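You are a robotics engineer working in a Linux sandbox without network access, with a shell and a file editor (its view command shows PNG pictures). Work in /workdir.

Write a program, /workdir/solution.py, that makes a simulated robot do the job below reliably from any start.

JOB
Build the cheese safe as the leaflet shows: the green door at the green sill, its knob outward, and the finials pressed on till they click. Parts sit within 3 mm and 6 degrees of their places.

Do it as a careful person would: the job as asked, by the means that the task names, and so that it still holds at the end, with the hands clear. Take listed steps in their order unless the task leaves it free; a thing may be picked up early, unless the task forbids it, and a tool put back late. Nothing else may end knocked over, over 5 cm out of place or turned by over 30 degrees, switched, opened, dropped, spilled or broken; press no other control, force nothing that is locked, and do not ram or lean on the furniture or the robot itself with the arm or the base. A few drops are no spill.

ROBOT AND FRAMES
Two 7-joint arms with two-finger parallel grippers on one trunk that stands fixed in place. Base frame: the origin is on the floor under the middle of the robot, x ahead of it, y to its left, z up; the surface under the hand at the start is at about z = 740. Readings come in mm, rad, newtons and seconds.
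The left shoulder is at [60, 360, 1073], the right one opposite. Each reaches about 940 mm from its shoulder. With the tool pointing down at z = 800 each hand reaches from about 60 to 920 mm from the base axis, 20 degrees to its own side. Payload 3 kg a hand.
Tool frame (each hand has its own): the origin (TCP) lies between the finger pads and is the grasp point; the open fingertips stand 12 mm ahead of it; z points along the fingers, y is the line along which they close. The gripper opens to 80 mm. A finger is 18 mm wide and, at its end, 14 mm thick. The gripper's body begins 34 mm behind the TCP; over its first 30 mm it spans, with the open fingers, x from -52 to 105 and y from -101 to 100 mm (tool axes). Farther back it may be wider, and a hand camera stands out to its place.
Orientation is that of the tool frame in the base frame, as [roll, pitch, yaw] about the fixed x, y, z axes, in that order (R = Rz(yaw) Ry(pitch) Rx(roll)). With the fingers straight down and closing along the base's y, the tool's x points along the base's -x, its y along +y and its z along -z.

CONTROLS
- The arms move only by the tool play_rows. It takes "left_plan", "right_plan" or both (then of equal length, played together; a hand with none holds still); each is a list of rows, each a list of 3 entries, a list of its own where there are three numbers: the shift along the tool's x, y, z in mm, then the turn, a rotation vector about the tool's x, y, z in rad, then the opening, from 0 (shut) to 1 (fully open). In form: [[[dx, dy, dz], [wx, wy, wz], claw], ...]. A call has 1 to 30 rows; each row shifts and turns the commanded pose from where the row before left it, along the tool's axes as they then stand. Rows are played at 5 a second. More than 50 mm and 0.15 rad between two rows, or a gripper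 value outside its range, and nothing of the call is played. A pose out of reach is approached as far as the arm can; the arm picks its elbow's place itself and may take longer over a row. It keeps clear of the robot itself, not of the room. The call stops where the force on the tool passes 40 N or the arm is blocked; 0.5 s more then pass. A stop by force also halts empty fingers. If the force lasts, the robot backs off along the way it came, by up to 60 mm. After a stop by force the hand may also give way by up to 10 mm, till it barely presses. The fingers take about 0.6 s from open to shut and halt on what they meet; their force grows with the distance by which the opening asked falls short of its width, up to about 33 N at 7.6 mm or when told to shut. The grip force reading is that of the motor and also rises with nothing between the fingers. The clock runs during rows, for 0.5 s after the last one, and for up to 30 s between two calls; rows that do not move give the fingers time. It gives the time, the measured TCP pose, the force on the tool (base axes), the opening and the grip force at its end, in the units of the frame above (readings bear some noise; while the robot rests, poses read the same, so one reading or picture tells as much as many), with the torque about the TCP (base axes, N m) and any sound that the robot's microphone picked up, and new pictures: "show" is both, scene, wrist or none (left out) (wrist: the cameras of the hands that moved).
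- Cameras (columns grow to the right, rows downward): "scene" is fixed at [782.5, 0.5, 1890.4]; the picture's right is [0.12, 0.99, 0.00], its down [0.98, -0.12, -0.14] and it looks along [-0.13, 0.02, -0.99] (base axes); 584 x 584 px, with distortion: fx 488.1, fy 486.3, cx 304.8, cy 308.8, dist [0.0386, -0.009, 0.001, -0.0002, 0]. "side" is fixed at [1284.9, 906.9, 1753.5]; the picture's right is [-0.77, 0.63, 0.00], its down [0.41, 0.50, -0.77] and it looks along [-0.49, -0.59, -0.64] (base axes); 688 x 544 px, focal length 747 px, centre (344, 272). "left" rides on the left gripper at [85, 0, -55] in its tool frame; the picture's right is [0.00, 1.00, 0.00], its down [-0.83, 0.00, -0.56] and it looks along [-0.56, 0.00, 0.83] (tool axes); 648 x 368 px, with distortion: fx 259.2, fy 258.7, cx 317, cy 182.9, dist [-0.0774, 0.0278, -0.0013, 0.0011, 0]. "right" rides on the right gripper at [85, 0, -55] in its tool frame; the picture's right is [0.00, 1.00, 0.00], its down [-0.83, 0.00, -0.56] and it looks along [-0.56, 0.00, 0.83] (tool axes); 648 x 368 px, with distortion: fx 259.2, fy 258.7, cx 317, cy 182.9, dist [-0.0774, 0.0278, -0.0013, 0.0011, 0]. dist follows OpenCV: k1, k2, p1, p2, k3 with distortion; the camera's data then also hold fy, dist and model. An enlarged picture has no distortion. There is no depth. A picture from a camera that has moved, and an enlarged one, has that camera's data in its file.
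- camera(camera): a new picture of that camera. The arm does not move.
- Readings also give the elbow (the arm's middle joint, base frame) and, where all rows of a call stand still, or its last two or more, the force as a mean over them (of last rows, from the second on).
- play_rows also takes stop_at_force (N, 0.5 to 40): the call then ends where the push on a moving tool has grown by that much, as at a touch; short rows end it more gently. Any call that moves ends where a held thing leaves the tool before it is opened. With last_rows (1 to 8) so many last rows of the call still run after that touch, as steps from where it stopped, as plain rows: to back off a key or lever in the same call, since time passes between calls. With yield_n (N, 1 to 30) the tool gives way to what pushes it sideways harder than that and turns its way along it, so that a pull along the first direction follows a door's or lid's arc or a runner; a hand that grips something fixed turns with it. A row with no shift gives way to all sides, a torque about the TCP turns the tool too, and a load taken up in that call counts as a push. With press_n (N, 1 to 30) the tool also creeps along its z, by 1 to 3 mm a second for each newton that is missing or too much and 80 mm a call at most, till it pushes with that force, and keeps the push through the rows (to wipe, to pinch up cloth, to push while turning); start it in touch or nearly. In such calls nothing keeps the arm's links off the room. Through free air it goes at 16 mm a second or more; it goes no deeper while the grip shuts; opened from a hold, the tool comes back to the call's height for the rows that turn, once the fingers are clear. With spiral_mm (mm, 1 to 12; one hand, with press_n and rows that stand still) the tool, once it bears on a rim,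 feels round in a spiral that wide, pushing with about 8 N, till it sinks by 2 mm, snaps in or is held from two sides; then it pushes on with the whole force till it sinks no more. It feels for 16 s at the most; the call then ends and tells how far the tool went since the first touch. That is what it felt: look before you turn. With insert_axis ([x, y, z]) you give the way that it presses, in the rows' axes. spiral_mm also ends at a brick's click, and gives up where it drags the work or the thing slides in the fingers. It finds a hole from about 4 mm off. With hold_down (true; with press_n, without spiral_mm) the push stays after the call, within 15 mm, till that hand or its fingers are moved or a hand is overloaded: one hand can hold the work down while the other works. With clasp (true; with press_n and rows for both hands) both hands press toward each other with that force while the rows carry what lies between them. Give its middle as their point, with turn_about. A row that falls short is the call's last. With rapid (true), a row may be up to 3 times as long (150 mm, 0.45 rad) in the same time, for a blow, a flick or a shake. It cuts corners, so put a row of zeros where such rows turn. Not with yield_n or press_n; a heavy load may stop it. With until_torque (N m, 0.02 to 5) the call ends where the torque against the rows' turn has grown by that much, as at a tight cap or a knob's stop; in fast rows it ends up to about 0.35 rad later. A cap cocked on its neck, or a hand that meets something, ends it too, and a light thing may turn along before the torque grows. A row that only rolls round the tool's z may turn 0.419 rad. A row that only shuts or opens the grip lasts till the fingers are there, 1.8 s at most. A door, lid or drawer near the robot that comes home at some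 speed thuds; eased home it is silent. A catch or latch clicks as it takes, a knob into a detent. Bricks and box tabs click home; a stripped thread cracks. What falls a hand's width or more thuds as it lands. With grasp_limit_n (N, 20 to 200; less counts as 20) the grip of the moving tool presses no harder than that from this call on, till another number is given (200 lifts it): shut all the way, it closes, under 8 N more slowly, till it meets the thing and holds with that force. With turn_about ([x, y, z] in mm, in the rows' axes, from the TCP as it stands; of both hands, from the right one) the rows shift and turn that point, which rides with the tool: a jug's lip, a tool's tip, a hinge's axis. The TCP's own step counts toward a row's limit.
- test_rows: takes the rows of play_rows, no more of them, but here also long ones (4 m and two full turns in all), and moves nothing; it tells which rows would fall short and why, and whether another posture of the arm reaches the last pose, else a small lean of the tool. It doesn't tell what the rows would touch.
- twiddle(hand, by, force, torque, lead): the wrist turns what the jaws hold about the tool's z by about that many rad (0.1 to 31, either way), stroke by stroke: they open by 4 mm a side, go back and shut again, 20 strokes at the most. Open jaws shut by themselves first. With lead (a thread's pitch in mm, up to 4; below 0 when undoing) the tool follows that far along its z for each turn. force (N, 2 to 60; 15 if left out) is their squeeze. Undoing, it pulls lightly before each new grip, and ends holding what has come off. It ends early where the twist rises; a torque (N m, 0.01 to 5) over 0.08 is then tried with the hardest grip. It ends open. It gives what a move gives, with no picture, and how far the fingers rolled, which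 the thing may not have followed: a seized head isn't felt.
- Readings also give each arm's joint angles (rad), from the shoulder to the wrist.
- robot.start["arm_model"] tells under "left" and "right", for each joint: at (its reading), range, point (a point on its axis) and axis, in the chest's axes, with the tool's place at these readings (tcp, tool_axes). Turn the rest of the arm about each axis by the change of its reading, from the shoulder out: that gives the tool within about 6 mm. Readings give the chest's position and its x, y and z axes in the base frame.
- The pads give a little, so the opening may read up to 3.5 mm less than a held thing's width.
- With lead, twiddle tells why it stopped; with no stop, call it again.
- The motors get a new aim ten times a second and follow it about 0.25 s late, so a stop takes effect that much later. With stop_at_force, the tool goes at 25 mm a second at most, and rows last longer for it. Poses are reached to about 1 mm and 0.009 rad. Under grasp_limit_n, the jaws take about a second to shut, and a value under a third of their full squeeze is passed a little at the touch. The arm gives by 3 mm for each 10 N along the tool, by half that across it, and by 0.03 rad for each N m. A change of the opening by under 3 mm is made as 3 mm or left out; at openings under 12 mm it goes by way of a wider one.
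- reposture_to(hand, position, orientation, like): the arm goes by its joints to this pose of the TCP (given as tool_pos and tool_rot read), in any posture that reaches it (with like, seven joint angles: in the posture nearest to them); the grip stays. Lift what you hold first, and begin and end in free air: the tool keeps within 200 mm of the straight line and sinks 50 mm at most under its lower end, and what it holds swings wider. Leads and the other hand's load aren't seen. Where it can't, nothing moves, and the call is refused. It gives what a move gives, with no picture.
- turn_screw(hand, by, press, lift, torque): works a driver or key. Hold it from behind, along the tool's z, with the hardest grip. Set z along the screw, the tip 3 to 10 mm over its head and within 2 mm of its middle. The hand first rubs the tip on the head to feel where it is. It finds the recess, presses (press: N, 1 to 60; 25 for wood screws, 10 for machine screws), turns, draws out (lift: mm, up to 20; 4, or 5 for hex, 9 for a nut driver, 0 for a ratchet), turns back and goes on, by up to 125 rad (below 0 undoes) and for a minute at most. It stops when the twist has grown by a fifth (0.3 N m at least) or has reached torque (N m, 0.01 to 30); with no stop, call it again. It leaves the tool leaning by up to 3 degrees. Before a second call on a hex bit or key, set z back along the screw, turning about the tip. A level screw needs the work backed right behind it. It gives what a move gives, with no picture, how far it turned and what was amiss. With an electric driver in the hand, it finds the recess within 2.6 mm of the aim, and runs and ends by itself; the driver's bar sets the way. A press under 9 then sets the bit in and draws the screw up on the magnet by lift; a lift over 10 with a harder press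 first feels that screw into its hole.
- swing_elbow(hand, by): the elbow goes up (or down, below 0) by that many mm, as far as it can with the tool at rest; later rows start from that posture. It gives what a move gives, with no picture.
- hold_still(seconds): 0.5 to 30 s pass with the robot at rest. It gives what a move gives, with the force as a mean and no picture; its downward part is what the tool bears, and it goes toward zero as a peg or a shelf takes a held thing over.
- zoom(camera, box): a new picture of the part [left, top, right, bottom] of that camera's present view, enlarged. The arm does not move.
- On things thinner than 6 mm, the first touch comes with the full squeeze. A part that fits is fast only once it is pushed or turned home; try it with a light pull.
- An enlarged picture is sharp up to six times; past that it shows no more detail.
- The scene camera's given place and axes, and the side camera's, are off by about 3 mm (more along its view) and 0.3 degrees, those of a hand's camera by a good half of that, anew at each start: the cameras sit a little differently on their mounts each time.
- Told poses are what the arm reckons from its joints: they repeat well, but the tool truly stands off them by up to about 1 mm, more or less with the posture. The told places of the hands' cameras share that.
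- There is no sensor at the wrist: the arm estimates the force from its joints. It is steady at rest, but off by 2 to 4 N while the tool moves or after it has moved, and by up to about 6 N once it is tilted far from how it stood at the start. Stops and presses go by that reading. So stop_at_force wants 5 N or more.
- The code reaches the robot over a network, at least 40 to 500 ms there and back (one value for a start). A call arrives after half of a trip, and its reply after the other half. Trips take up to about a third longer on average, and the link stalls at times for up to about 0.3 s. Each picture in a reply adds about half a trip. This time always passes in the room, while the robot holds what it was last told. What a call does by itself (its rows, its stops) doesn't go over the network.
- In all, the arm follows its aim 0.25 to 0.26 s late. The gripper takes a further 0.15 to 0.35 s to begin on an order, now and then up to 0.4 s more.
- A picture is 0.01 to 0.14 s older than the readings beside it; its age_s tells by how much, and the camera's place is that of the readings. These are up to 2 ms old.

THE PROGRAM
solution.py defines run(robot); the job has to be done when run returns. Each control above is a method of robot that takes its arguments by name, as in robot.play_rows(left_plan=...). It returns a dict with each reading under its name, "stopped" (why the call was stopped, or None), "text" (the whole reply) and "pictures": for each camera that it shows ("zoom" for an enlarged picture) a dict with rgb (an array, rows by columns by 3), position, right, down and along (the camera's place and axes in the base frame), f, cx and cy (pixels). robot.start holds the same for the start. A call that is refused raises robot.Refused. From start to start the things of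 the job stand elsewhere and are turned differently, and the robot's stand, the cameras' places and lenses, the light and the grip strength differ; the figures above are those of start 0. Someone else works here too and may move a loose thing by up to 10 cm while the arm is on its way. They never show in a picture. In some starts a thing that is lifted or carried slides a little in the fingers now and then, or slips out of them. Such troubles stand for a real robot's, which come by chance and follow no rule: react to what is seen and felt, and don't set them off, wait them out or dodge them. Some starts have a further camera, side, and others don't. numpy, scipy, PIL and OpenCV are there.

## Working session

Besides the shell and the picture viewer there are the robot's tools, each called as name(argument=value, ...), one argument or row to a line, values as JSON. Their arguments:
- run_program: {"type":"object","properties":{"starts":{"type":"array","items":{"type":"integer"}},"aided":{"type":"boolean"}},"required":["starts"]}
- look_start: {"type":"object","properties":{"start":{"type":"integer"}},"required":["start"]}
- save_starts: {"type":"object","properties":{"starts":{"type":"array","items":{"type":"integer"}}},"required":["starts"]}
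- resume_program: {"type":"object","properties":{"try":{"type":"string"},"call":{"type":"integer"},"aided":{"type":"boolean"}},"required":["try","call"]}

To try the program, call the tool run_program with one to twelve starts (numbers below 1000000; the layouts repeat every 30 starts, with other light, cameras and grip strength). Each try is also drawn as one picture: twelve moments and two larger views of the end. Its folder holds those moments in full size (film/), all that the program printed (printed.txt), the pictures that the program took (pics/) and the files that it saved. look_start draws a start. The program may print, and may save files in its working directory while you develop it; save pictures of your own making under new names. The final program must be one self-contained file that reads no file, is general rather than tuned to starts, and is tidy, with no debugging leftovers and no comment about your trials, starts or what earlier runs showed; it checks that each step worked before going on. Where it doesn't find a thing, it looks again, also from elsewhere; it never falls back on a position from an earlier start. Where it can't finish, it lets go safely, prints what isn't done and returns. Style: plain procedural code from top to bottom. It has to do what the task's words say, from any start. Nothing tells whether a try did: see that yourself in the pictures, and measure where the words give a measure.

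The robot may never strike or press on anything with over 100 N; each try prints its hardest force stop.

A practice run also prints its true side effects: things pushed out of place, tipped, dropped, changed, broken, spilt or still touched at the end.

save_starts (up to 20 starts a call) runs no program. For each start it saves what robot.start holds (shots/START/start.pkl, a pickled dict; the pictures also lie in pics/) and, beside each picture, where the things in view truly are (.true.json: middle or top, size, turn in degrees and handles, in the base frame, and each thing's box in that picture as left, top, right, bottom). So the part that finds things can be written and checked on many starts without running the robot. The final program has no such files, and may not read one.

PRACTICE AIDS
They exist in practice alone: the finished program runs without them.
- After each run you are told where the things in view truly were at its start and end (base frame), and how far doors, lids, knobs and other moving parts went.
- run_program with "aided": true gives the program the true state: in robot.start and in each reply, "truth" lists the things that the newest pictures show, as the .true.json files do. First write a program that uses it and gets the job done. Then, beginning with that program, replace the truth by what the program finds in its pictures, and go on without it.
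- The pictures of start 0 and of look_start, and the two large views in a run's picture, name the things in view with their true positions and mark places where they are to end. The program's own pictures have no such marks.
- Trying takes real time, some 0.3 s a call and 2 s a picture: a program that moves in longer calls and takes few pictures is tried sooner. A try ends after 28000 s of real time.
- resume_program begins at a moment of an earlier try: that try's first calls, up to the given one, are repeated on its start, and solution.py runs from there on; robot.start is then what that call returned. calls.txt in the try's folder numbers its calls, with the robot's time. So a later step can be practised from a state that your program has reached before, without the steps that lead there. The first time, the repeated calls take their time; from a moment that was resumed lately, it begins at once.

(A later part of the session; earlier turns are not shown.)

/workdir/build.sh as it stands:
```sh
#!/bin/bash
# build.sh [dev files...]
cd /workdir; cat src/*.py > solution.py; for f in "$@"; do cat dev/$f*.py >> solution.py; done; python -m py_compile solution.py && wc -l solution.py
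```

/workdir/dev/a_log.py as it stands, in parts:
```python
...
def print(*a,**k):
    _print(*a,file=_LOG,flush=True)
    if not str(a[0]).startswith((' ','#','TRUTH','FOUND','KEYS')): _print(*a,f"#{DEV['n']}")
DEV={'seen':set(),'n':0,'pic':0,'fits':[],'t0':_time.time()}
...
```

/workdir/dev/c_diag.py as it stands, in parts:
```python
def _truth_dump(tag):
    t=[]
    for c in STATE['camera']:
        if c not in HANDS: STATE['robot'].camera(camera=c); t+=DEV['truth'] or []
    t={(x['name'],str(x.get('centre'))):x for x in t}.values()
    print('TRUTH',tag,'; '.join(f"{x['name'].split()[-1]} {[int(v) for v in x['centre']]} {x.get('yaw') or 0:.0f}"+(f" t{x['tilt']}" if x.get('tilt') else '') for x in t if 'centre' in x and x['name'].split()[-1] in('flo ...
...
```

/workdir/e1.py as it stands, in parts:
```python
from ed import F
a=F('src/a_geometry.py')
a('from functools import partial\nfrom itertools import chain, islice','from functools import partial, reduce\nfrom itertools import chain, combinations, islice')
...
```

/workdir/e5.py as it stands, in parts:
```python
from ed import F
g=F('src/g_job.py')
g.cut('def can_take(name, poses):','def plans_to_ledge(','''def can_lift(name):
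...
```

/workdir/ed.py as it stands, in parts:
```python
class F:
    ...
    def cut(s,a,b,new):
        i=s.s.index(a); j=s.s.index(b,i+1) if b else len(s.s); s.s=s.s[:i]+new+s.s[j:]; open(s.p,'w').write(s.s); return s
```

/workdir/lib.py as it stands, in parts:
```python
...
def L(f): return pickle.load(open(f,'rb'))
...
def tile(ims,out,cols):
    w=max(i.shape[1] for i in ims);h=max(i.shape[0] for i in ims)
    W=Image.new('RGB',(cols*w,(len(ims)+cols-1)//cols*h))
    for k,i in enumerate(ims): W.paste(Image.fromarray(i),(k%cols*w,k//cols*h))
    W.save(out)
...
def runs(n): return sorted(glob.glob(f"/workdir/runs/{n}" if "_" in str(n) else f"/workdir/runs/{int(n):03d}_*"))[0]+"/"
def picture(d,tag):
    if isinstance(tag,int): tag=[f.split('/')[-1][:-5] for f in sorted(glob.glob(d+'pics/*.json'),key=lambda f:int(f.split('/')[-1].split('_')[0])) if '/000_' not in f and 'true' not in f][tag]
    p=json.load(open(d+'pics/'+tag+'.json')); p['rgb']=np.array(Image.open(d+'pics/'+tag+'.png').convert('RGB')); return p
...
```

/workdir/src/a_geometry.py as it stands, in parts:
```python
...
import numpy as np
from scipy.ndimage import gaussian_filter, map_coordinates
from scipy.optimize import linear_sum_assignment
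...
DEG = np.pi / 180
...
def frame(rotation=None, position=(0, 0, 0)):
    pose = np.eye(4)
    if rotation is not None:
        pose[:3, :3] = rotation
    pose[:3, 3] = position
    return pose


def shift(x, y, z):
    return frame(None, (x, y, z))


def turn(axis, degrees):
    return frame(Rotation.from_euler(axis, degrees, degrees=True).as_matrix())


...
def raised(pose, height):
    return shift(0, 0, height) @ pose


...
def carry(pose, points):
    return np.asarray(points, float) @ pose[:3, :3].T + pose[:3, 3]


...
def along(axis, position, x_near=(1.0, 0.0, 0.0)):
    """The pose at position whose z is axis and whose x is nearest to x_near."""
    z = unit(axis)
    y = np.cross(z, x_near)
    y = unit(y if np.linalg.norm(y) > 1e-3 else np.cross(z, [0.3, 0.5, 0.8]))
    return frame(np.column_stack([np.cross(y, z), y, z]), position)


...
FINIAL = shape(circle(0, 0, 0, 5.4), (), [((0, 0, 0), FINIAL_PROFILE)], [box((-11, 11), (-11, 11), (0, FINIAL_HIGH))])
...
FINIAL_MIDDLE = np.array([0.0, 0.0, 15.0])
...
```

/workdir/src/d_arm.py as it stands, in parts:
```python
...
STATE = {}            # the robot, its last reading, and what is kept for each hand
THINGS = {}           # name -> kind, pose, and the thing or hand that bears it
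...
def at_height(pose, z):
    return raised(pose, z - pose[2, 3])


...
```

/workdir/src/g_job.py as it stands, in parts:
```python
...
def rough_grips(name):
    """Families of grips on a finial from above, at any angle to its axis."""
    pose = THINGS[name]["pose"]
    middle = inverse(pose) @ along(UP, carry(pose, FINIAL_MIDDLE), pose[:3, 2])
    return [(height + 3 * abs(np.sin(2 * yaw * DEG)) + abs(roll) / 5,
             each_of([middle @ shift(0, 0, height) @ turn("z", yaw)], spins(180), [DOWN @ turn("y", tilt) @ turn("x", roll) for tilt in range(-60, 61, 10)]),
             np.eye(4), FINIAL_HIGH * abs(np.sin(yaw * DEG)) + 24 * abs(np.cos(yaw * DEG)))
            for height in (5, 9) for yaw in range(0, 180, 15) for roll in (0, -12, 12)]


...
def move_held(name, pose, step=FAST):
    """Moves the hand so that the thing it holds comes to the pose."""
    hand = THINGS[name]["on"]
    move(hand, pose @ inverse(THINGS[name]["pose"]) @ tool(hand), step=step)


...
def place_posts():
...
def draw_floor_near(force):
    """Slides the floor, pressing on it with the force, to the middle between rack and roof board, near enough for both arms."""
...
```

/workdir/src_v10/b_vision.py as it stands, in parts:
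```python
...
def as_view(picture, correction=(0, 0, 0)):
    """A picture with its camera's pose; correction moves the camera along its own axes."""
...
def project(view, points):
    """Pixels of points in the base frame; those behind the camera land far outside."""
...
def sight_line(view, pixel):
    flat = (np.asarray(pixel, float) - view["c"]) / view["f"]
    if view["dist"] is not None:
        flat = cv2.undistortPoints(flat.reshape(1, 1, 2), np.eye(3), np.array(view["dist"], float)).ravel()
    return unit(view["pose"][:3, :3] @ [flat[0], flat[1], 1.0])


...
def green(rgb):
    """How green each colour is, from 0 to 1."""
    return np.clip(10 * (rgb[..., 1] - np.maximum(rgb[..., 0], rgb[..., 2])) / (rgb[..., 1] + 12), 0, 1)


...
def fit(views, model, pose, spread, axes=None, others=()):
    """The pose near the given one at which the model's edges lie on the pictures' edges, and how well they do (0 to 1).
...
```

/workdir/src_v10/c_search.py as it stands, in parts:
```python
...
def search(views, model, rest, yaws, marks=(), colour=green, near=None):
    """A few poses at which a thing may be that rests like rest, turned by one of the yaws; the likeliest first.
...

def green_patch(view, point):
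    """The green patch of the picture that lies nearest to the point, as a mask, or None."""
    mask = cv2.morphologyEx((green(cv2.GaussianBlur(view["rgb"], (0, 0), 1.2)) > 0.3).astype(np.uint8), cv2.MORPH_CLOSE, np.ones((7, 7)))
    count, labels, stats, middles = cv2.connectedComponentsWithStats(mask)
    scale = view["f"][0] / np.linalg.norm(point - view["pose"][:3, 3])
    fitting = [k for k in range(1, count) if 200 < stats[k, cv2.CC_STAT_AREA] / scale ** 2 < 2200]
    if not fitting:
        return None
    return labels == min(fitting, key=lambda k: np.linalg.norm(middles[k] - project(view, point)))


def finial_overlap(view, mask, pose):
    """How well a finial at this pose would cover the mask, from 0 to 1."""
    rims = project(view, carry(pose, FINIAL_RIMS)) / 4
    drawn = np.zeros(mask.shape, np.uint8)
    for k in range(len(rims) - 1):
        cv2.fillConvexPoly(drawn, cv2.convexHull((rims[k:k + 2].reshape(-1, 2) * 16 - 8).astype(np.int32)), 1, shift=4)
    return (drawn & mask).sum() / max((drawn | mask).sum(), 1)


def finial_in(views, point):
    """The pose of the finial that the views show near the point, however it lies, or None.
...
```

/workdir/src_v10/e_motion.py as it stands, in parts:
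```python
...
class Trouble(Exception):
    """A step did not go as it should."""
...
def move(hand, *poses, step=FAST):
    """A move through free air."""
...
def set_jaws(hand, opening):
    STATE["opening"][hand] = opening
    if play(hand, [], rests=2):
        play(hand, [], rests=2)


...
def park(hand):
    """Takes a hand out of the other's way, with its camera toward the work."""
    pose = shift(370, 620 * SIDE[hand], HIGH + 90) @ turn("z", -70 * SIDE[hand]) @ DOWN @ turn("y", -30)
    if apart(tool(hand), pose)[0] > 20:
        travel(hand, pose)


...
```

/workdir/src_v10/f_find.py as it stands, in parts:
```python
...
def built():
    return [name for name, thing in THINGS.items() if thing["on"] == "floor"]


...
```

```bash
cd /workdir; cat t70.py; python t70.py 040_start33 3 116 117 146 147 148 149; sed -n 1,216p src/b_vision.py
```

```text
from lib import *
import sys
d=runs(sys.argv[1]); ims=[np.array(Image.open(glob.glob(d+f'pics/{t}_*.png')[0]).convert('RGB')) for t in sys.argv[3:]]
tile(ims,'pics/a.png',int(sys.argv[2]))


# ---------------------------------------------------------------- pictures

def as_view(picture, correction=(0, 0, 0)):
    """A picture with its camera's pose; correction moves the camera along its own axes."""
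    axes = np.column_stack([picture["right"], picture["down"], picture["along"]])
    rgb = np.asarray(picture["rgb"])
    return {"pose": frame(Rotation.from_matrix(axes).as_matrix(), picture["position"]) @ shift(*correction),
            "f": np.array([picture["f"], picture.get("fy", picture["f"])]), "c": np.array([picture["cx"], picture["cy"]]),
            "dist": picture.get("dist"), "size": np.array(rgb.shape[1::-1]),
            "rgb": cv2.GaussianBlur(rgb.astype(np.float32), (0, 0), 0.6)}


def project(view, points):
    """Pixels of points in the base frame; those behind the camera land far outside."""
    local = (np.asarray(points, float) - view["pose"][:3, 3]) @ view["pose"][:3, :3]
    depth = np.maximum(local[..., 2], 1.0)
    x, y = local[..., 0] / depth, local[..., 1] / depth
    if view["dist"] is not None:
        k1, k2, p1, p2, k3 = view["dist"]
        r2 = np.minimum(x * x + y * y, 3.0)
        gain = 1 + r2 * (k1 + r2 * (k2 + r2 * k3))
        x, y = x * gain + 2 * p1 * x * y + p2 * (r2 + 2 * x * x), y * gain + p1 * (r2 + 2 * y * y) + 2 * p2 * x * y
    pixels = np.stack([x, y], -1) * view["f"] + view["c"]
    return np.where(local[..., 2:] > 1.0, np.clip(pixels, -1e4, 1e4), -1e4)


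def sight_line(view, pixel):
    flat = (np.asarray(pixel, float) - view["c"]) / view["f"]
    if view["dist"] is not None:
        flat = cv2.undistortPoints(flat.reshape(1, 1, 2), np.eye(3), np.array(view["dist"], float)).ravel()
    return unit(view["pose"][:3, :3] @ [flat[0], flat[1], 1.0])


def inside(view, pixels, border=2):
    return np.all((pixels > border) & (pixels < view["size"] - border), -1)


def sample(image, pixels):
    """Image values at an (n, m, 2) array of pixel places."""
    grid = (pixels - 0.5).astype(np.float32)
    return cv2.remap(image, grid[..., 0], grid[..., 1], cv2.INTER_LINEAR, borderMode=cv2.BORDER_REPLICATE)


def green(rgb):
    """How green each colour is, from 0 to 1."""
    return np.clip(10 * (rgb[..., 1] - np.maximum(rgb[..., 0], rgb[..., 2])) / (rgb[..., 1] + 12), 0, 1)


def cool(rgb):
    """How far each colour is from that of wood, from 0 to 1."""
    return np.clip(7 * ((rgb[..., 1] + 4) / (rgb[..., 0] + 6) - 0.76), 0, 1)


def white(rgb):
    return np.clip(5 * (rgb.min(-1) / (rgb.max(-1) + 20) - 0.5), 0, 1)


def hidden(eye, points, boxes):
    """Which points lie behind or inside one of the boxes, seen from eye."""
    if not len(boxes) or not len(points):
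        return np.zeros(len(points), bool)
    poses, halves = np.array([b[0] for b in boxes]), np.array([b[1] for b in boxes]) - 0.15
    start = np.einsum("bji,bj->bi", poses[:, :3, :3], eye - poses[:, :3, 3])[:, None]
    way = (points - eye) @ poses[:, :3, :3]
    way[np.abs(way) < 1e-9] = 1e-9
    a, b = (-halves[:, None] - start) / way, (halves[:, None] - start) / way
    enter, leave = np.minimum(a, b).max(-1), np.maximum(a, b).min(-1)
    return ((enter < leave) & (enter < 1) & (leave > 0)).any(0)


def behind_turned(eye, points, at, profile):
    """Which points are hidden by a turned solid; all in the solid's own frame."""
    steps = np.concatenate([np.arange(0.5, 6, 0.75), np.arange(6, 60, 2.0)])
    way = points[:, None] + unit(eye - points)[:, None] * steps[:, None] - at
    radius = np.interp(way[..., 2], profile[:, 1], profile[:, 0], left=0, right=0)
    return (np.hypot(way[..., 0], way[..., 1]) < radius - 0.12).any(1)


def turned_edges(eye, at, profile):
    """The rims of a turned solid and the lines where it turns away from the eye."""
    edges = [e for radius, z in profile for e in circle(at[0], at[1], at[2] + z, radius)]
    eye = eye - at
    for (r0, z0), (r1, z1) in zip(profile, profile[1:]):
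        cosine = (r0 + (r1 - r0) * (eye[2] - z0) / (z1 - z0)) / max(np.hypot(eye[0], eye[1]), 1e-6)
        if abs(cosine) < 1:
            for side in (-1, 1):
                a = np.arctan2(eye[1], eye[0]) + side * np.arccos(cosine)
                edges.append(at + np.array([[r * np.cos(a), r * np.sin(a), z] for r, z in ((r0, z0), (r1, z1))]))
    return edges


def edge_points(view, model, pose, others, most):
    """Points on the model's edges that this view can see, and the edges' directions there."""
    eye = view["pose"][:3, 3]
    own_eye = carry(inverse(pose), eye)
    edges = list(model["edges"]) + [e for at, profile in model["turned"] for e in turned_edges(own_eye, at, profile)]
    edges = np.array(edges)
    ends = carry(pose, edges)
    depth = np.maximum((ends - eye) @ view["pose"][:3, 2], 20.0)
    across = np.linalg.norm(np.cross(ends[:, 1] - ends[:, 0], unit(ends.mean(1) - eye)), axis=1)
    length = across * view["f"][0] / depth.mean(1)
    count = np.clip(np.ceil(length / 5), 1, 150).astype(int)
    which = np.repeat(np.arange(len(edges)), count)
    part = np.concatenate([(np.arange(n) + 0.5) / n for n in count])[:, None]
    own = edges[which, 0] * (1 - part) + edges[which, 1] * part
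    points = carry(pose, own)
    keep = np.flatnonzero(inside(view, project(view, points), 4) & (length[which] > 0.8))
    keep = keep[~hidden(eye, points[keep], placed(pose, model["boxes"]) + list(others) + view.get("hiders", []))]
    for at, profile in model["turned"]:
        keep = keep[~behind_turned(own_eye, own[keep], at, profile)]
    if len(keep) > most:
        keep = keep[np.linspace(0, len(keep) - 1, most).astype(int)]
    return points[keep], unit(ends[which[keep], 1] - ends[which[keep], 0])


def edges_near(view, pixels, normals, reach, most=8):
    """Across each point: how far off the strongest edges of the picture lie (px), and how marked they are (0 to 1)."""
    offsets = np.arange(-reach - 2, reach + 2.1, 0.5 if reach < 16 else 1.0)
    step = offsets[1] - offsets[0]
    line = pixels[:, None] + normals[:, None] * offsets[:, None]
    tangents = normals[:, None, ::-1] * [-1, 1]
    colours = np.mean([sample(view["rgb"], line + tangents * k) for k in (-3, -1.5, 0, 1.5, 3)], 0)
    span = int(round(1 / step))
    slope = np.zeros(colours.shape[:2])
    slope[:, span:-span] = (np.linalg.norm(colours[:, 2 * span:] - colours[:, :-2 * span], axis=-1)
                            / (np.linalg.norm(colours[:, span:-span], axis=-1) + 50))
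    left, mid, right = slope[:, :-2], slope[:, 1:-1], slope[:, 2:]
    peaks = np.where((mid > left) & (mid >= right) & (left > 0) & (right > 0) & inside(view, line[:, 1:-1], 1), mid, 0)
    best = np.argsort(-peaks, 1)[:, :most]
    left, mid, right, height = (np.take_along_axis(a, best, 1) for a in (left, mid, right, peaks))
    where = offsets[1:-1][best] + step * np.clip(0.5 * (left - right) / (left - 2 * mid + right - 1e-9), -0.5, 0.5)
    return where, height ** 2 / (height ** 2 + 0.04 ** 2)


def nudged(pose, axes, change):
    """The pose shifted by change[:3] and turned by change[3:] (rad), along and about the given axes."""
    return axes @ frame(Rotation.from_rotvec(change[3:]).as_matrix(), change[:3]) @ inverse(axes) @ pose


def edge_evidence(views, model, pose, axes, spread, others, most=450):
    """For each visible edge point: its motion across the edge per unit of spread, the picture's edges
    near it, and their strength. Distances count in units of what a good fit may miss by."""
    moves, found, strengths = [], [], []
    for view in views:
        points, ways = edge_points(view, model, pose, others, most)
        if not len(points):
            continue
        pixels = project(view, points)
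        normals = unit(project(view, points + 0.1 * ways) - pixels)[:, ::-1] * [-1, 1]
        motions = [np.tile(a, (len(points), 1)) for a in axes[:3, :3].T]
        motions += [np.cross(a, points - axes[:3, 3]) for a in axes[:3, :3].T]
        move = np.column_stack([((project(view, points + 1e-3 * m) - pixels) * normals).sum(1) * 1e3 for m in motions]) * spread
        depth = (points - view["pose"][:3, 3]) @ view["pose"][:3, 2]
        slack = np.hypot(0.45, 0.13 * view["f"][0] / depth)[:, None]
        reach = np.clip(np.percentile(np.linalg.norm(move, axis=1), 90) * 1.2 + 3 * slack.mean(), 3, 160)
        where, strength = edges_near(view, pixels, normals, int(reach))
        moves.append(move / slack)
        found.append(where / slack)
        strengths.append(strength)
    if not moves:
        return np.zeros((0, 6)), np.zeros((0, 8)), np.zeros((0, 8))
    return np.vstack(moves), np.vstack(found), np.vstack(strengths)


def settle(moves, found, strengths, guesses, widths, middle):
    """Lets each guess slide to the nearest agreement of model and picture; gives the guesses and, for a shift
    along each axis, the share of the edges that would tell of it and that the pictures bear out."""
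    weight = 40.0 / len(moves)
    for width in widths:
        miss = found[None] - (guesses @ moves.T)[..., None]
        pull = strengths * np.exp(-0.5 * (miss / width) ** 2)
        nearest = pull.argmax(-1)[..., None]
        miss, pull = np.take_along_axis(miss, nearest, -1)[..., 0], np.take_along_axis(pull, nearest, -1)[..., 0]
        stiff = np.einsum("gn,ni,nj->gij", pull * weight / width ** 2, moves, moves) + 2 * np.eye(6)
        force = (pull * weight / width ** 2 * miss) @ moves + 2 * (middle - guesses)
        guesses = guesses + np.linalg.solve(stiff, force[..., None])[..., 0]
    return guesses, pull @ (np.abs(moves[:, :3]) / np.abs(moves[:, :3]).sum(0))


def fit(views, model, pose, spread, axes=None, others=()):
    """The pose near the given one at which the model's edges lie on the pictures' edges, and how well they do (0 to 1).
    spread: how far it may be off along (mm) and about (degrees) the axes; others: boxes that may hide it."""
    axes = pose if axes is None else axes
    spread = np.array(spread, float) * [1, 1, 1, DEG, DEG, DEG] + 1e-6
    moves, found, strengths = edge_evidence(views, model, pose, axes, spread, others)
    if len(moves) < 12:
        return pose, 0.0
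    trials = np.vstack([np.zeros(6), qmc.Sobol(6, seed=1).random_base2(12) * 2 - 1])
    sizes = np.sqrt((moves ** 2).mean(0))
    width = 1.5
    while np.prod(np.maximum(sizes / width, 1)) > len(trials) / 4:
        width *= 1.15
    few = np.linspace(0, len(moves) - 1, min(len(moves), 250)).astype(int)
    grid = np.arange(-200, 201) * width / 4
    table = (strengths[few, :, None] * np.exp(-0.5 * ((found[few, :, None] - grid) / width) ** 2)).max(1)
    cells = np.clip(np.rint(trials @ moves[few].T * 4 / width).astype(int) + 200, 0, 400)
    best = np.argsort(-table[np.arange(len(few)), cells].mean(1))[:40]
    widths = np.concatenate([np.geomspace(width, 1.2, 8), [1.2, 1.2]])
    guesses, support = settle(moves[few], found[few], strengths[few], np.vstack([trials[best], trials[:1]]), widths, 0)
    change = guesses[np.argmax((support.mean(1) + support.min(1)) / 2 - 0.01 * (guesses ** 2).sum(1))]
    for widths in ((2.5, 2, 1.5, 1.2), (1.5, 1.2, 1.2)):
        now = nudged(pose, axes, change * spread)
        moves, found, strengths = edge_evidence(views, model, now, nudged(axes, axes, change * spread), spread * 0.1, others)
        if len(moves) < 12:
            return now, 0.0
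        step, support = settle(moves * 10, found, strengths, np.zeros((1, 6)), widths, -change)
        change = change + step[0]
    return nudged(pose, axes, change * spread), float(support.min())


def best_fit(views, model, starts, spread, axes=None, others=()):
    """The best of the fits from several poses; the first has a small lead. Given axes ride along with the thing."""
    fits = [fit(views, model, start, spread, None if axes is None else start @ inverse(starts[0]) @ axes, others) for start in starts]
    return fits[np.argmax([support + 0.03 * (k == 0) for k, (_, support) in enumerate(fits)])]Traceback (most recent call last):
  File "/workdir/t70.py", line 3, in <module>
    d=runs(sys.argv[1]); ims=[np.array(Image.open(glob.glob(d+f'pics/{t}_*.png')[0]).convert('RGB')) for t in sys.argv[3:]]
                                                  ~~~~~~~~~~~~~~~~~~~~~~~~~~~~~~^^^
IndexError: list index out of range
```

View /workdir/pics/a.png

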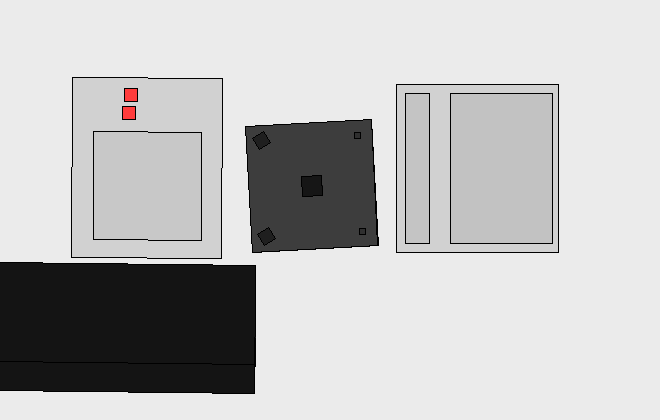

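```bash
cd /workdir; cat > t70.py <<'EOF'
from lib import *
import sys
d=runs(sys.argv[1]); ims=[picture(d,int(t))['rgb'] for t in sys.argv[3:]]
tile(ims,'pics/a.png',int(sys.argv[2]))
EOF
python t70.py 040_start33 3 116 117 118 146 147 148
```

```text
(no output)
```

View /workdir/pics/a.png

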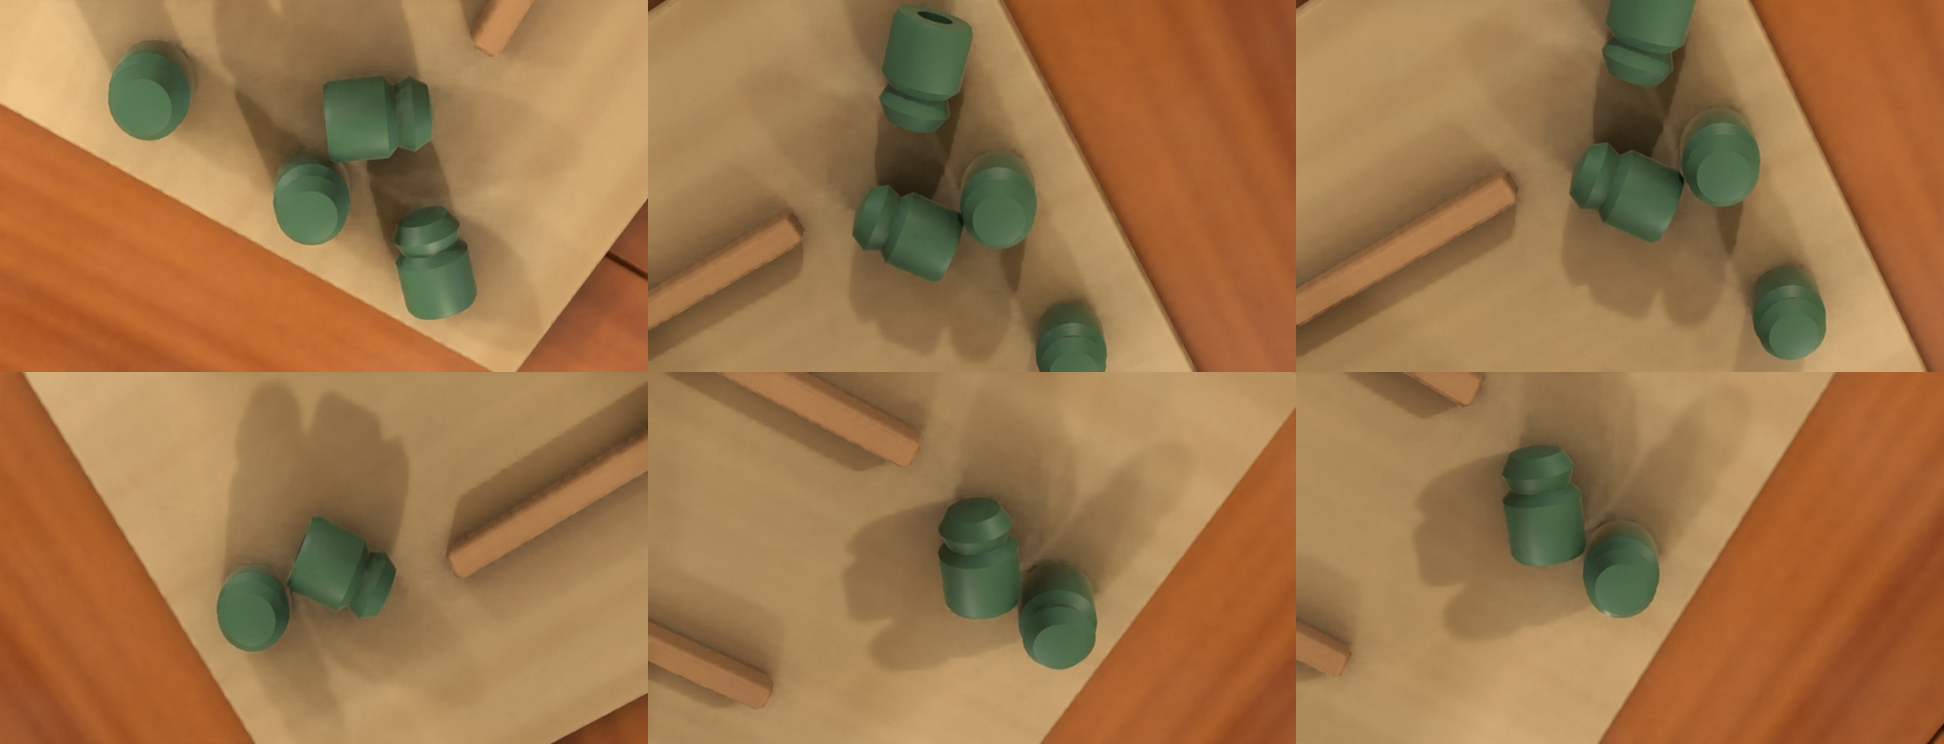

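```bash
cd /workdir; cat > t84.py <<'EOF'
from lib import *
import re
for d in sorted(glob.glob('runs/0[234]*')):
    try: log=open(d+'/log.txt').read(); calls=L(d+'/calls.pkl')
    except Exception: continue
    for m in re.finditer(r'#(\d+) t(\d+) plan (finial \d): (\w+) .* w([\d.]+)\n',log):
        if float(m[5])==24: continue
        t,h=float(m[2]),m[4]; ws=[]
        for n,k,r in calls:
            if n=='play_rows' and r['time']>t and f'{h}_plan' in k:
                if k[f'{h}_plan'][-1][2]==0: ws.append(r[h+'_width'])
                elif ws: break
            if len(ws)>5: break
        print(d[5:],m[3],'thick',round(float(m[5]),1),ws)
EOF
python t84.py
```

```text
025_start18 finial 1 thick 33.0 [32.6, 32.6, 32.6, 32.6, 32.6, 32.6]
025_start18 finial 2 thick 33.0 [32.6, 32.6, 32.6, 32.6, 32.6, 32.6]
031_start18 finial 1 thick 33.0 [32.6, 32.6, 32.6, 32.6, 32.6, 32.6]
031_start18 finial 2 thick 33.0 [32.6, 32.6, 32.6, 32.6, 32.6, 32.6]
031_start3 finial 1 thick 40.6 [35.0, 35.0, 35.0, 35.0, 35.0, 35.0]
033_start15 finial 1 thick 33.0 [32.4, 32.4, 32.4, 32.4, 32.4, 32.4]
033_start21 finial 1 thick 33.0 [32.7, 32.7, 32.7, 32.7, 32.7, 32.7]
035_start25 finial 2 thick 33.0 [32.6, 32.6, 32.6, 32.6, 32.6, 32.6]
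037_start18 finial 1 thick 33.0 [32.8, 0.0]
037_start18 finial 2 thick 33.0 [32.6, 32.6, 32.6, 32.6, 32.6, 32.6]
037_start18 finial 1 thick 33.0 [32.8, 32.8, 32.8, 32.8, 32.8, 32.6]
037_start25 finial 2 thick 33.0 [32.6, 32.6, 32.6, 32.6, 32.6, 32.6]
037_start26 finial 1 thick 33.0 [32.4, 32.4, 32.4, 32.4, 32.4, 32.4]
037_start29 finial 2 thick 33.0 [32.7, 32.7, 32.7, 32.7, 32.7, 32.7]
037_start3 finial 1 thick 40.6 [35.3, 35.3, 35.3, 35.3, 35.3, 35.3]
038_start15 finial 1 thick 33.0 [32.4, 32.4, 32.4, 32.4, 32.4, 32.4]
038_start18 finial 1 thick 33.0 [32.8, 32.8, 32.8, 32.8, 32.8, 32.8]
038_start18 finial 2 thick 33.0 [32.6, 32.6, 32.6, 32.6, 32.6, 32.6]
038_start21 finial 1 thick 33.0 [32.7, 32.7, 32.7, 32.7, 32.7, 32.7]
038_start29 finial 2 thick 33.0 [32.4, 32.4, 32.4, 32.4, 32.4, 32.4]
038_start29 finial 2 thick 33.0 [32.4, 32.4, 32.4, 32.4, 32.4, 32.4]
040_start33 finial 1 thick 40.3 [32.9, 32.9, 32.9, 0.0]
```

```bash
cd /workdir; cat > e6.py <<'EOF'
from ed import F
c=F('src/c_search.py')
c.cut('def green_patch(view, point):','def finial_overlap(','''def green_patch(view, point):
    """The green patch of the picture that lies nearest to the point, as a mask, or None. Patches that touch are parted where they are narrow."""
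    mask = cv2.morphologyEx((green(cv2.GaussianBlur(view["rgb"], (0, 0), 1.2)) > 0.3).astype(np.uint8), cv2.MORPH_CLOSE, np.ones((7, 7)))
    scale = view["f"][0] / np.linalg.norm(point - view["pose"][:3, 3])
    _, wholes = cv2.connectedComponents(mask)
    narrow = (distance_transform_edt(binary_fill_holes(mask)) < 7.5 * scale).astype(np.uint8)
    _, parts = cv2.distanceTransformWithLabels(narrow, cv2.DIST_L2, 5)
    labels = np.where(np.isin(wholes, wholes[narrow == 0]), -parts, wholes) * mask
    patches = [labels == k for k, area in zip(*np.unique(labels, return_counts=True)) if k and 200 < area / scale ** 2 < 2200]
    return min(patches, key=lambda patch: np.linalg.norm(np.argwhere(patch).mean(0)[::-1] - project(view, point)), default=None)


''')
a=F('src/a_geometry.py')
a('from scipy.ndimage import gaussian_filter, map_coordinates','from scipy.ndimage import binary_fill_holes, distance_transform_edt, gaussian_filter, map_coordinates')
g=F('src/g_job.py')
g('height + 3 * abs(np.sin(2 * yaw * DEG))','height + 8 * np.sin(2 * yaw * DEG) ** 2')
EOF
python e6.py; cat > t85.py <<'EOF'
from lib import *
import re,sys
# every recorded finial_in, old result against new
n=0
for d in sys.argv[1:]:
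    d+='/'
    for m in re.finditer(r'finial_in \[(\d+), (\d+)\] \[(.*?)\] (.*)\n',open(d+'log.txt').read()):
        views=[as_view(picture(d,int(t))) for t in m.groups()[:2]]; pt=np.array(eval(m[3])); old=eval(m[4])
        P=finial_in(views,pt); new=None if P is None else (carry(P,[0,0,16.5]).round(1).tolist(),P[:3,2].round(2).tolist()); n+=1
        if (old is None)!=(new is None) or old is None or np.linalg.norm(np.subtract(old[0],new[0]))>6 or np.dot(old[1],new[1])<.97: print(d[5:],m[1],old,new,flush=True)
print(n,'checked')
EOF
export OMP_NUM_THREADS=1 OPENBLAS_NUM_THREADS=1; (timeout 560 python t85.py runs/040_start33 runs/038* runs/035_start16 > o1.txt 2>&1 & timeout 560 python t85.py runs/039* runs/040_start30 > o2.txt 2>&1; wait); cat o1.txt o2.txt | cut -c1-150
```

```text
040_start33/ 116 None ([792.9, 333.2, 770.8], [0.01, 0.03, 1.0])
040_start33/ 118 None ([762.5, 339.4, 764.3], [-0.59, 0.81, -0.01])
040_start33/ 146 None ([760.6, 340.9, 766.1], [-0.59, 0.81, 0.01])
040_start33/ 148 None ([792.8, 334.2, 769.7], [0.0, 0.0, 1.0])
040_start33/ 164 None ([762.3, 339.4, 763.9], [-0.58, 0.81, -0.02])
040_start33/ 166 None ([792.8, 332.9, 769.2], [0.01, 0.0, 1.0])
040_start33/ 182 None ([761.9, 340.3, 765.5], [-0.59, 0.81, -0.02])
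040_start33/ 184 None ([792.2, 333.7, 770.4], [0.01, 0.01, 1.0])
040_start33/ 200 None ([760.8, 340.2, 765.3], [-0.59, 0.81, 0.0])
040_start33/ 202 None ([792.8, 334.4, 769.5], [0.01, 0.02, 1.0])
040_start33/ 218 None ([760.7, 340.5, 765.4], [-0.59, 0.8, 0.01])
040_start33/ 220 None ([793.3, 333.0, 771.1], [0.0, 0.04, 1.0])
040_start33/ 236 None ([761.3, 340.4, 765.3], [-0.59, 0.81, -0.03])
040_start33/ 238 None ([792.8, 333.8, 771.2], [0.0, 0.01, 1.0])
040_start33/ 254 None ([762.0, 339.8, 765.7], [-0.58, 0.81, 0.0])
040_start33/ 256 None ([792.9, 334.6, 769.4], [-0.04, -0.02, 1.0])
040_start33/ 272 None ([761.3, 340.2, 764.6], [-0.59, 0.81, 0.01])
040_start33/ 274 None ([792.6, 333.6, 771.0], [-0.01, -0.02, 1.0])
038_start18/ 15 ([728.4, 291.6, 761.5], [-0.14, -0.99, 0.0]) ([729.1, 293.9, 767.4], [-0.12, -0.99, -0.11])
038_start21/ 77 None ([787.5, 174.5, 760.3], [-0.0, 1.0, -0.0])
038_start21/ 102 ([788.0, 178.6, 763.7], [-0.02, 1.0, 0.01]) None
038_start21/ 115 None None
038_start29/ 98 None ([670.9, -438.4, 752.9], [-1.0, -0.01, -0.0])
035_start16/ 82 None None
035_start16/ 103 None None
91 checked
039_start34/ 152 ([653.8, 7.6, 749.4], [0.64, -0.77, -0.0]) ([653.7, 7.9, 755.4], [0.64, -0.77, 0.0])
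039_start34/ 172 None ([652.9, 8.6, 749.9], [0.64, -0.77, -0.08])
116 checked
```

```bash
cd /workdir; cat > t86.py <<'EOF'
from lib import *
import re
ims=[]
for d,t in (('038_start21',102),('038_start21',115),('035_start16',82),('035_start16',103)):
    d=runs(d); m=re.search(rf'finial_in \[{t}, \d+\] \[(.*?)\]',open(d+'log.txt').read()); pt=np.array(eval(m[1]))
    for k in (t,t+1):
        v=as_view(picture(d,k)); M=green_patch(v,pt); im=v['rgb'].clip(0,255).astype(np.uint8)
        if M is not None: cv2.drawContours(im,cv2.findContours(M.astype(np.uint8),cv2.RETR_LIST,cv2.CHAIN_APPROX_NONE)[0],-1,(255,0,255),1)
        ims.append(cv2.resize(im,None,fx=.6,fy=.6,interpolation=cv2.INTER_AREA))
tile(ims,'pics/a.png',4)
EOF
python t86.py
```

```text
(no output)
```

View /workdir/pics/a.png

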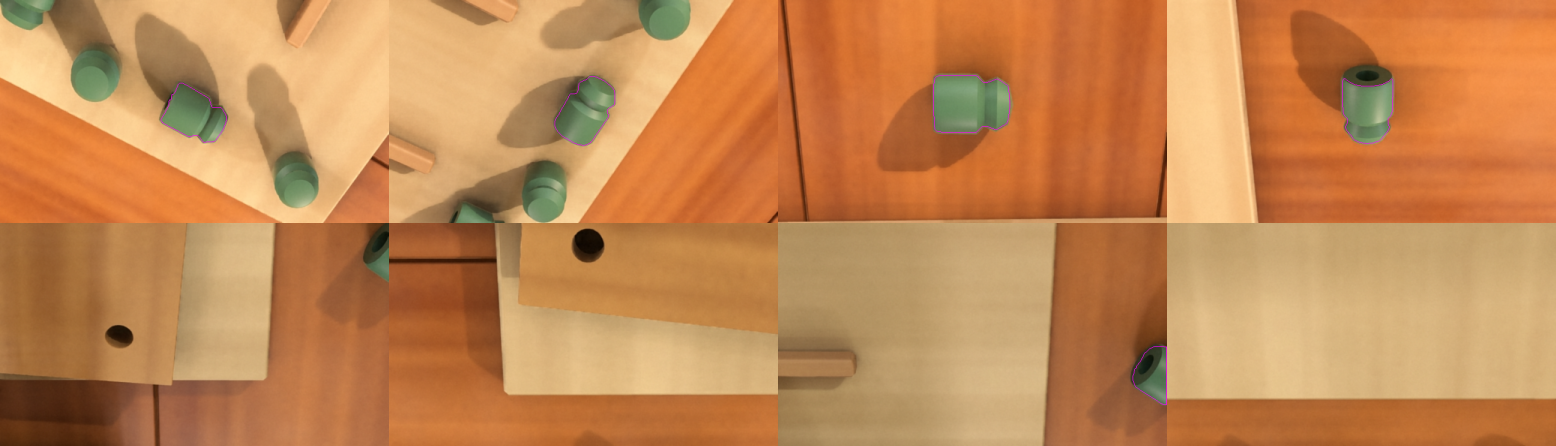

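```bash
cd /workdir; cat > t87.py <<'EOF'
from lib import *
import re,sys
def met(views,pixels,point):
    lines = [sight_line(view, pixel) for view, pixel in zip(views, pixels)]
    across = [np.eye(3) - np.outer(line, line) for line in lines]
    middle = np.linalg.solve(sum(across) + 1e-3 * np.eye(3), sum(a @ view["pose"][:3, 3] for a, view in zip(across, views)) + 1e-3 * point)
    return [dict(view, pose=shift(*(a @ (middle - view["pose"][:3, 3]))) @ view["pose"]) for a, view in zip(across, views)],middle
def both(views, point):
    masks = [green_patch(view, point) for view in views]
    if any(mask is None for mask in masks): return None
    views,middle=met(views,[np.argwhere(mask).mean(0)[::-1] + 0.5 for mask in masks],point)
    masks = [mask[2::4, 2::4].astype(np.uint8) for mask in masks]
    poses = [along((turn("z", yaw) @ turn("y", tip))[:3, 2], middle) @ shift(*-FINIAL_MIDDLE)
             for tip in range(0, 181, 15) for yaw in range(0, 360, 15 if 0 < tip < 180 else 360)]
    poses.sort(key=lambda pose: -sum(finial_overlap(view, mask, pose) for view, mask in zip(views, masks)))
    flipped = [pose @ shift(*FINIAL_MIDDLE) @ turn("x", 180) @ shift(*-FINIAL_MIDDLE) for pose in poses[:2]]
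    fits = [fit(views, FINIAL, pose, (3, 3, 3, 12, 12, 0), pose @ shift(*FINIAL_MIDDLE)) for pose in poses[:3] + flipped]
    f2=[]
    for pose in poses[:3]+flipped:
        seen=[fit([view], FINIAL, pose, (4, 4, 4, 14, 14, 0), pose @ shift(*FINIAL_MIDDLE))[0] for view in views]
        v2,m2=met(views,[project(v,carry(s,FINIAL_MIDDLE)) for v,s in zip(views,seen)],point)
        f2.append(fit(v2,FINIAL,along(sum(s[:3,2] for s in seen),m2)@shift(*-FINIAL_MIDDLE),(2,2,2,10,10,0),along(sum(s[:3,2] for s in seen),m2)))
    return max(fits,key=lambda f:f[1]),max(f2,key=lambda f:f[1])
out=[]
for d in sys.argv[1:]:
    d+='/'
    for m in re.finditer(r'finial_in \[(\d+), (\d+)\] \[(.*?)\] (.*)\n',open(d+'log.txt').read()):
        r=both([as_view(picture(d,int(t))) for t in m.groups()[:2]],np.array(eval(m[3])))
        if r:
            (a,sa),(b,sb)=r; out.append((sa,sb))
            if min(sa,sb)<.36 or a[:3,2]@b[:3,2]<.98: print(d[5:],m[1],round(sa,2),round(sb,2),a[:3,2].round(2).tolist(),b[:3,2].round(2).tolist(),flush=True)
print(len(out),np.percentile(out,[2,10,50],axis=0).round(2).tolist())
EOF
export OMP_NUM_THREADS=1 OPENBLAS_NUM_THREADS=1; (timeout 570 python t87.py runs/038* runs/035_start16 runs/040_start33 > o1.txt 2>&1 & timeout 570 python t87.py runs/039* > o2.txt 2>&1; wait); cat o1.txt o2.txt | cut -c1-150
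```

```text
038_start18/ 15 0.36 0.37 [-0.12, -0.99, -0.11] [-0.14, -0.99, -0.0]
038_start21/ 102 0.25 0.27 [-0.24, -0.66, 0.71] [-0.13, -0.63, 0.77]
038_start21/ 115 0.22 0.22 [-0.7, 0.14, 0.7] [-0.7, 0.14, 0.7]
035_start16/ 180 0.35 0.68 [0.81, -0.59, 0.09] [0.82, -0.57, 0.0]
040_start33/ 220 0.36 0.46 [0.0, 0.04, 1.0] [0.01, -0.0, 1.0]
89 [[0.33, 0.34], [0.42, 0.46], [0.54, 0.61]]
039_start30/ 93 0.38 0.34 [0.02, 0.02, 1.0] [0.01, 0.0, 1.0]
039_start30/ 155 0.46 0.28 [-0.02, -0.0, 1.0] [-0.15, 0.03, 0.99]
039_start32/ 86 0.35 0.55 [0.01, -0.02, 1.0] [0.01, 0.01, 1.0]
039_start34/ 172 0.36 0.57 [0.64, -0.77, -0.08] [0.64, -0.77, 0.01]
039_start38/ 80 0.36 0.4 [-0.07, 0.03, 1.0] [-0.01, -0.01, 1.0]
107 [[0.36, 0.37], [0.42, 0.42], [0.54, 0.56]]
```

```bash
cd /workdir; cat > e7.py <<'EOF'
from ed import F
c=F('src/c_search.py')
c('''    flipped = [pose @ shift(*FINIAL_MIDDLE) @ turn("x", 180) @ shift(*-FINIAL_MIDDLE) for pose in poses[:2]]
    fits = [fit(views, FINIAL, pose, (3, 3, 3, 12, 12, 0), pose @ shift(*FINIAL_MIDDLE)) for pose in poses[:3] + flipped]
''','''    poses = poses[:2] + [pose for pose in poses[2:] if abs(pose[2, 2]) < 0.1 or pose[2, 2] > 0.99][:2]
    flipped = [pose @ shift(*FINIAL_MIDDLE) @ turn("x", 180) @ shift(*-FINIAL_MIDDLE) for pose in poses]
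    fits = [fit(views, FINIAL, pose, (3, 3, 3, 12, 12, 0), pose @ shift(*FINIAL_MIDDLE)) for pose in poses + flipped]
''')
EOF
python e7.py; export OMP_NUM_THREADS=1 OPENBLAS_NUM_THREADS=1; (timeout 560 python t85.py runs/038* runs/037* > o1.txt 2>&1 & timeout 560 python t85.py runs/039* runs/040_start30 > o2.txt 2>&1; wait); cat o1.txt o2.txt | cut -c1-150
```

```text
038_start21/ 77 None ([787.5, 174.5, 760.3], [-0.0, 1.0, -0.0])
038_start21/ 115 None ([678.2, 333.9, 750.8], [1.0, -0.01, 0.0])
038_start29/ 98 None ([670.9, -438.4, 752.9], [-1.0, -0.01, -0.0])
037_start18/ 29 None ([745.8, 206.3, 751.6], [-0.99, 0.14, 0.0])
037_start18/ 42 ([744.8, 206.4, 748.4], [-0.99, 0.15, -0.01]) ([743.5, 205.2, 754.7], [-0.99, 0.14, 0.01])
037_start29/ 80 None ([667.1, -438.0, 753.0], [-1.0, -0.01, -0.0])
121 checked
039_start34/ 152 ([653.8, 7.6, 749.4], [0.64, -0.77, -0.0]) ([653.8, 7.9, 755.4], [0.64, -0.77, 0.0])
039_start34/ 172 None ([653.2, 8.0, 749.0], [0.65, -0.76, 0.01])
116 checked
```

```bash
cd /workdir; grep -v "^TRUTH\|^FOUND" runs/040_start30/log.txt | sed -n '/CARRY finial 3 #333/,/CARRY finial 3 #416/p' | grep -v "^    #\|fit[0-9]* \(comb\|floor\|rack\|board\)" | cut -c1-150 | head -40
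```

```text
CARRY finial 3 #333 left c1.0 set_in grip [0.0, 0.0, 17.0] tilt 0 thick 24 slant 0
#336 t628 plan finial 3: left c1.0 to set_in [700.0, -23.0] h17 tilt 0/0 yaw 30/36 q[0.0, 0.3, 0.0, 1.6, -0.0, 1.2, 0.6] w24
      true#338 finial [676, 296, 768] 92
    fit103 finial [91] s0.02 d[-4.2, -0.1, -0.4] r[-0.0, -0.0, -0.0] -> [738.4, 336.7, 751.6] y-0.0 l0.0
Taking stock again: the finial 3 is not where it was
    green 0.20 [366.0, 33.0, 755.0]
    green 0.71 [666.0, 288.0, 767.0]
    green 0.55 [666.0, 291.0, 785.0]
    green 0.11 [507.0, 132.0, 931.0]
    finial_in [103, 104] [745.0, 397.0, 767.0] ([745.5, 396.0, 768.8], [-0.0, 0.01, 1.0])
    finial_in [105, 106] [666.0, 288.0, 767.0] ([666.0, 289.2, 769.5], [-0.01, 0.01, 1.0])
CARRY finial 4 #370 left c1.0 set_in grip [0.0, 0.0, 17.0] tilt 0 thick 24 slant 0
#373 t700 plan finial 4: left c1.0 to set_in [700.0, -23.0] h17 tilt 0/0 yaw 30/36 q[-0.0, 0.3, -0.0, 1.6, 0.0, 1.2, 0.5] w24
    fit107 finial [107] s0.71 d[0.2, 1.0, -1.2] r[0.0, -0.0, -0.0] -> [745.7, 397.0, 750.8] y-0.0 l0.0
      true#382 finial [699, -23, 1004] 107
    fit108 finialH [108] s0.66 d[-0.8, -0.1, 1.0] r[0.1, -0.2, -0.0] -> [699.3, -22.8, 986.5] y35.4 l0.5
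    fit110 finialH [109] s0.67 d[0.1, 0.3, 0.5] r[0.0, 0.3, 0.0] -> [699.1, -22.7, 946.1] y35.8 l0.3
      true#387 finial [525, 120, 933] 95
    LOWER finial 4 True 
      true#389 roof [612, 50, 932] 96
      true#390 post [525, 120, 842] -84
    fit112 finial* [110] s0.75 d[0.4, 0.2, -0.6] r[-0.1, -0.1, -0.0] -> [699.3, -22.3, 915.2] y35.7 l0.1
Taking stock again: there is no way to take the next part
    finial_in [119, 120] [666.0, 289.0, 767.0] ([666.2, 288.7, 768.9], [0.0, 0.01, 1.0])
CARRY finial 3 #416 left c3.3 set_in grip [0.0, 0.0, 23.0] tilt 0 thick 24 slant 0
```

```bash
cd /workdir; cat > dev/t_trough.py <<'EOF'
_take=take
def take(name,plan):
    _take(name,plan)
    if name.startswith('post') and not DEV.get('dropped') and len(built())==int(abs(STATE['robot'].start['left_tool_pos'][0]))%3:
        DEV['dropped']=1; hand=plan['hand']; R=THINGS['rack']['pose']
        move(hand,*plan['across'][::-1],at_height(plan['pick'],plan['high']))
        s=1 if int(abs(STATE['robot'].start['left_tool_pos'][1]))%2 else -1
        P=THINGS[name]['pose']; goal=R@shift(-s*80,62.5,28)@turn('y',s*12)@frame(R[:3,:3].T@P[:3,:3])
        move_held(name,raised(goal,170),20); move_held(name,goal,9)
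        THINGS[name]['on']=None; set_jaws(hand,60); move(hand,raised(STATE['aim'][hand],120)); raise Trouble('DROP in trough')
def build():
    for force in (16, 20, 24, 20, 16, 24):
        draw_floor_near(force)
    place_posts()
    park('left');park('right');_truth_dump('end')
EOF
./build.sh a c t
```

```text
2360 solution.py
```

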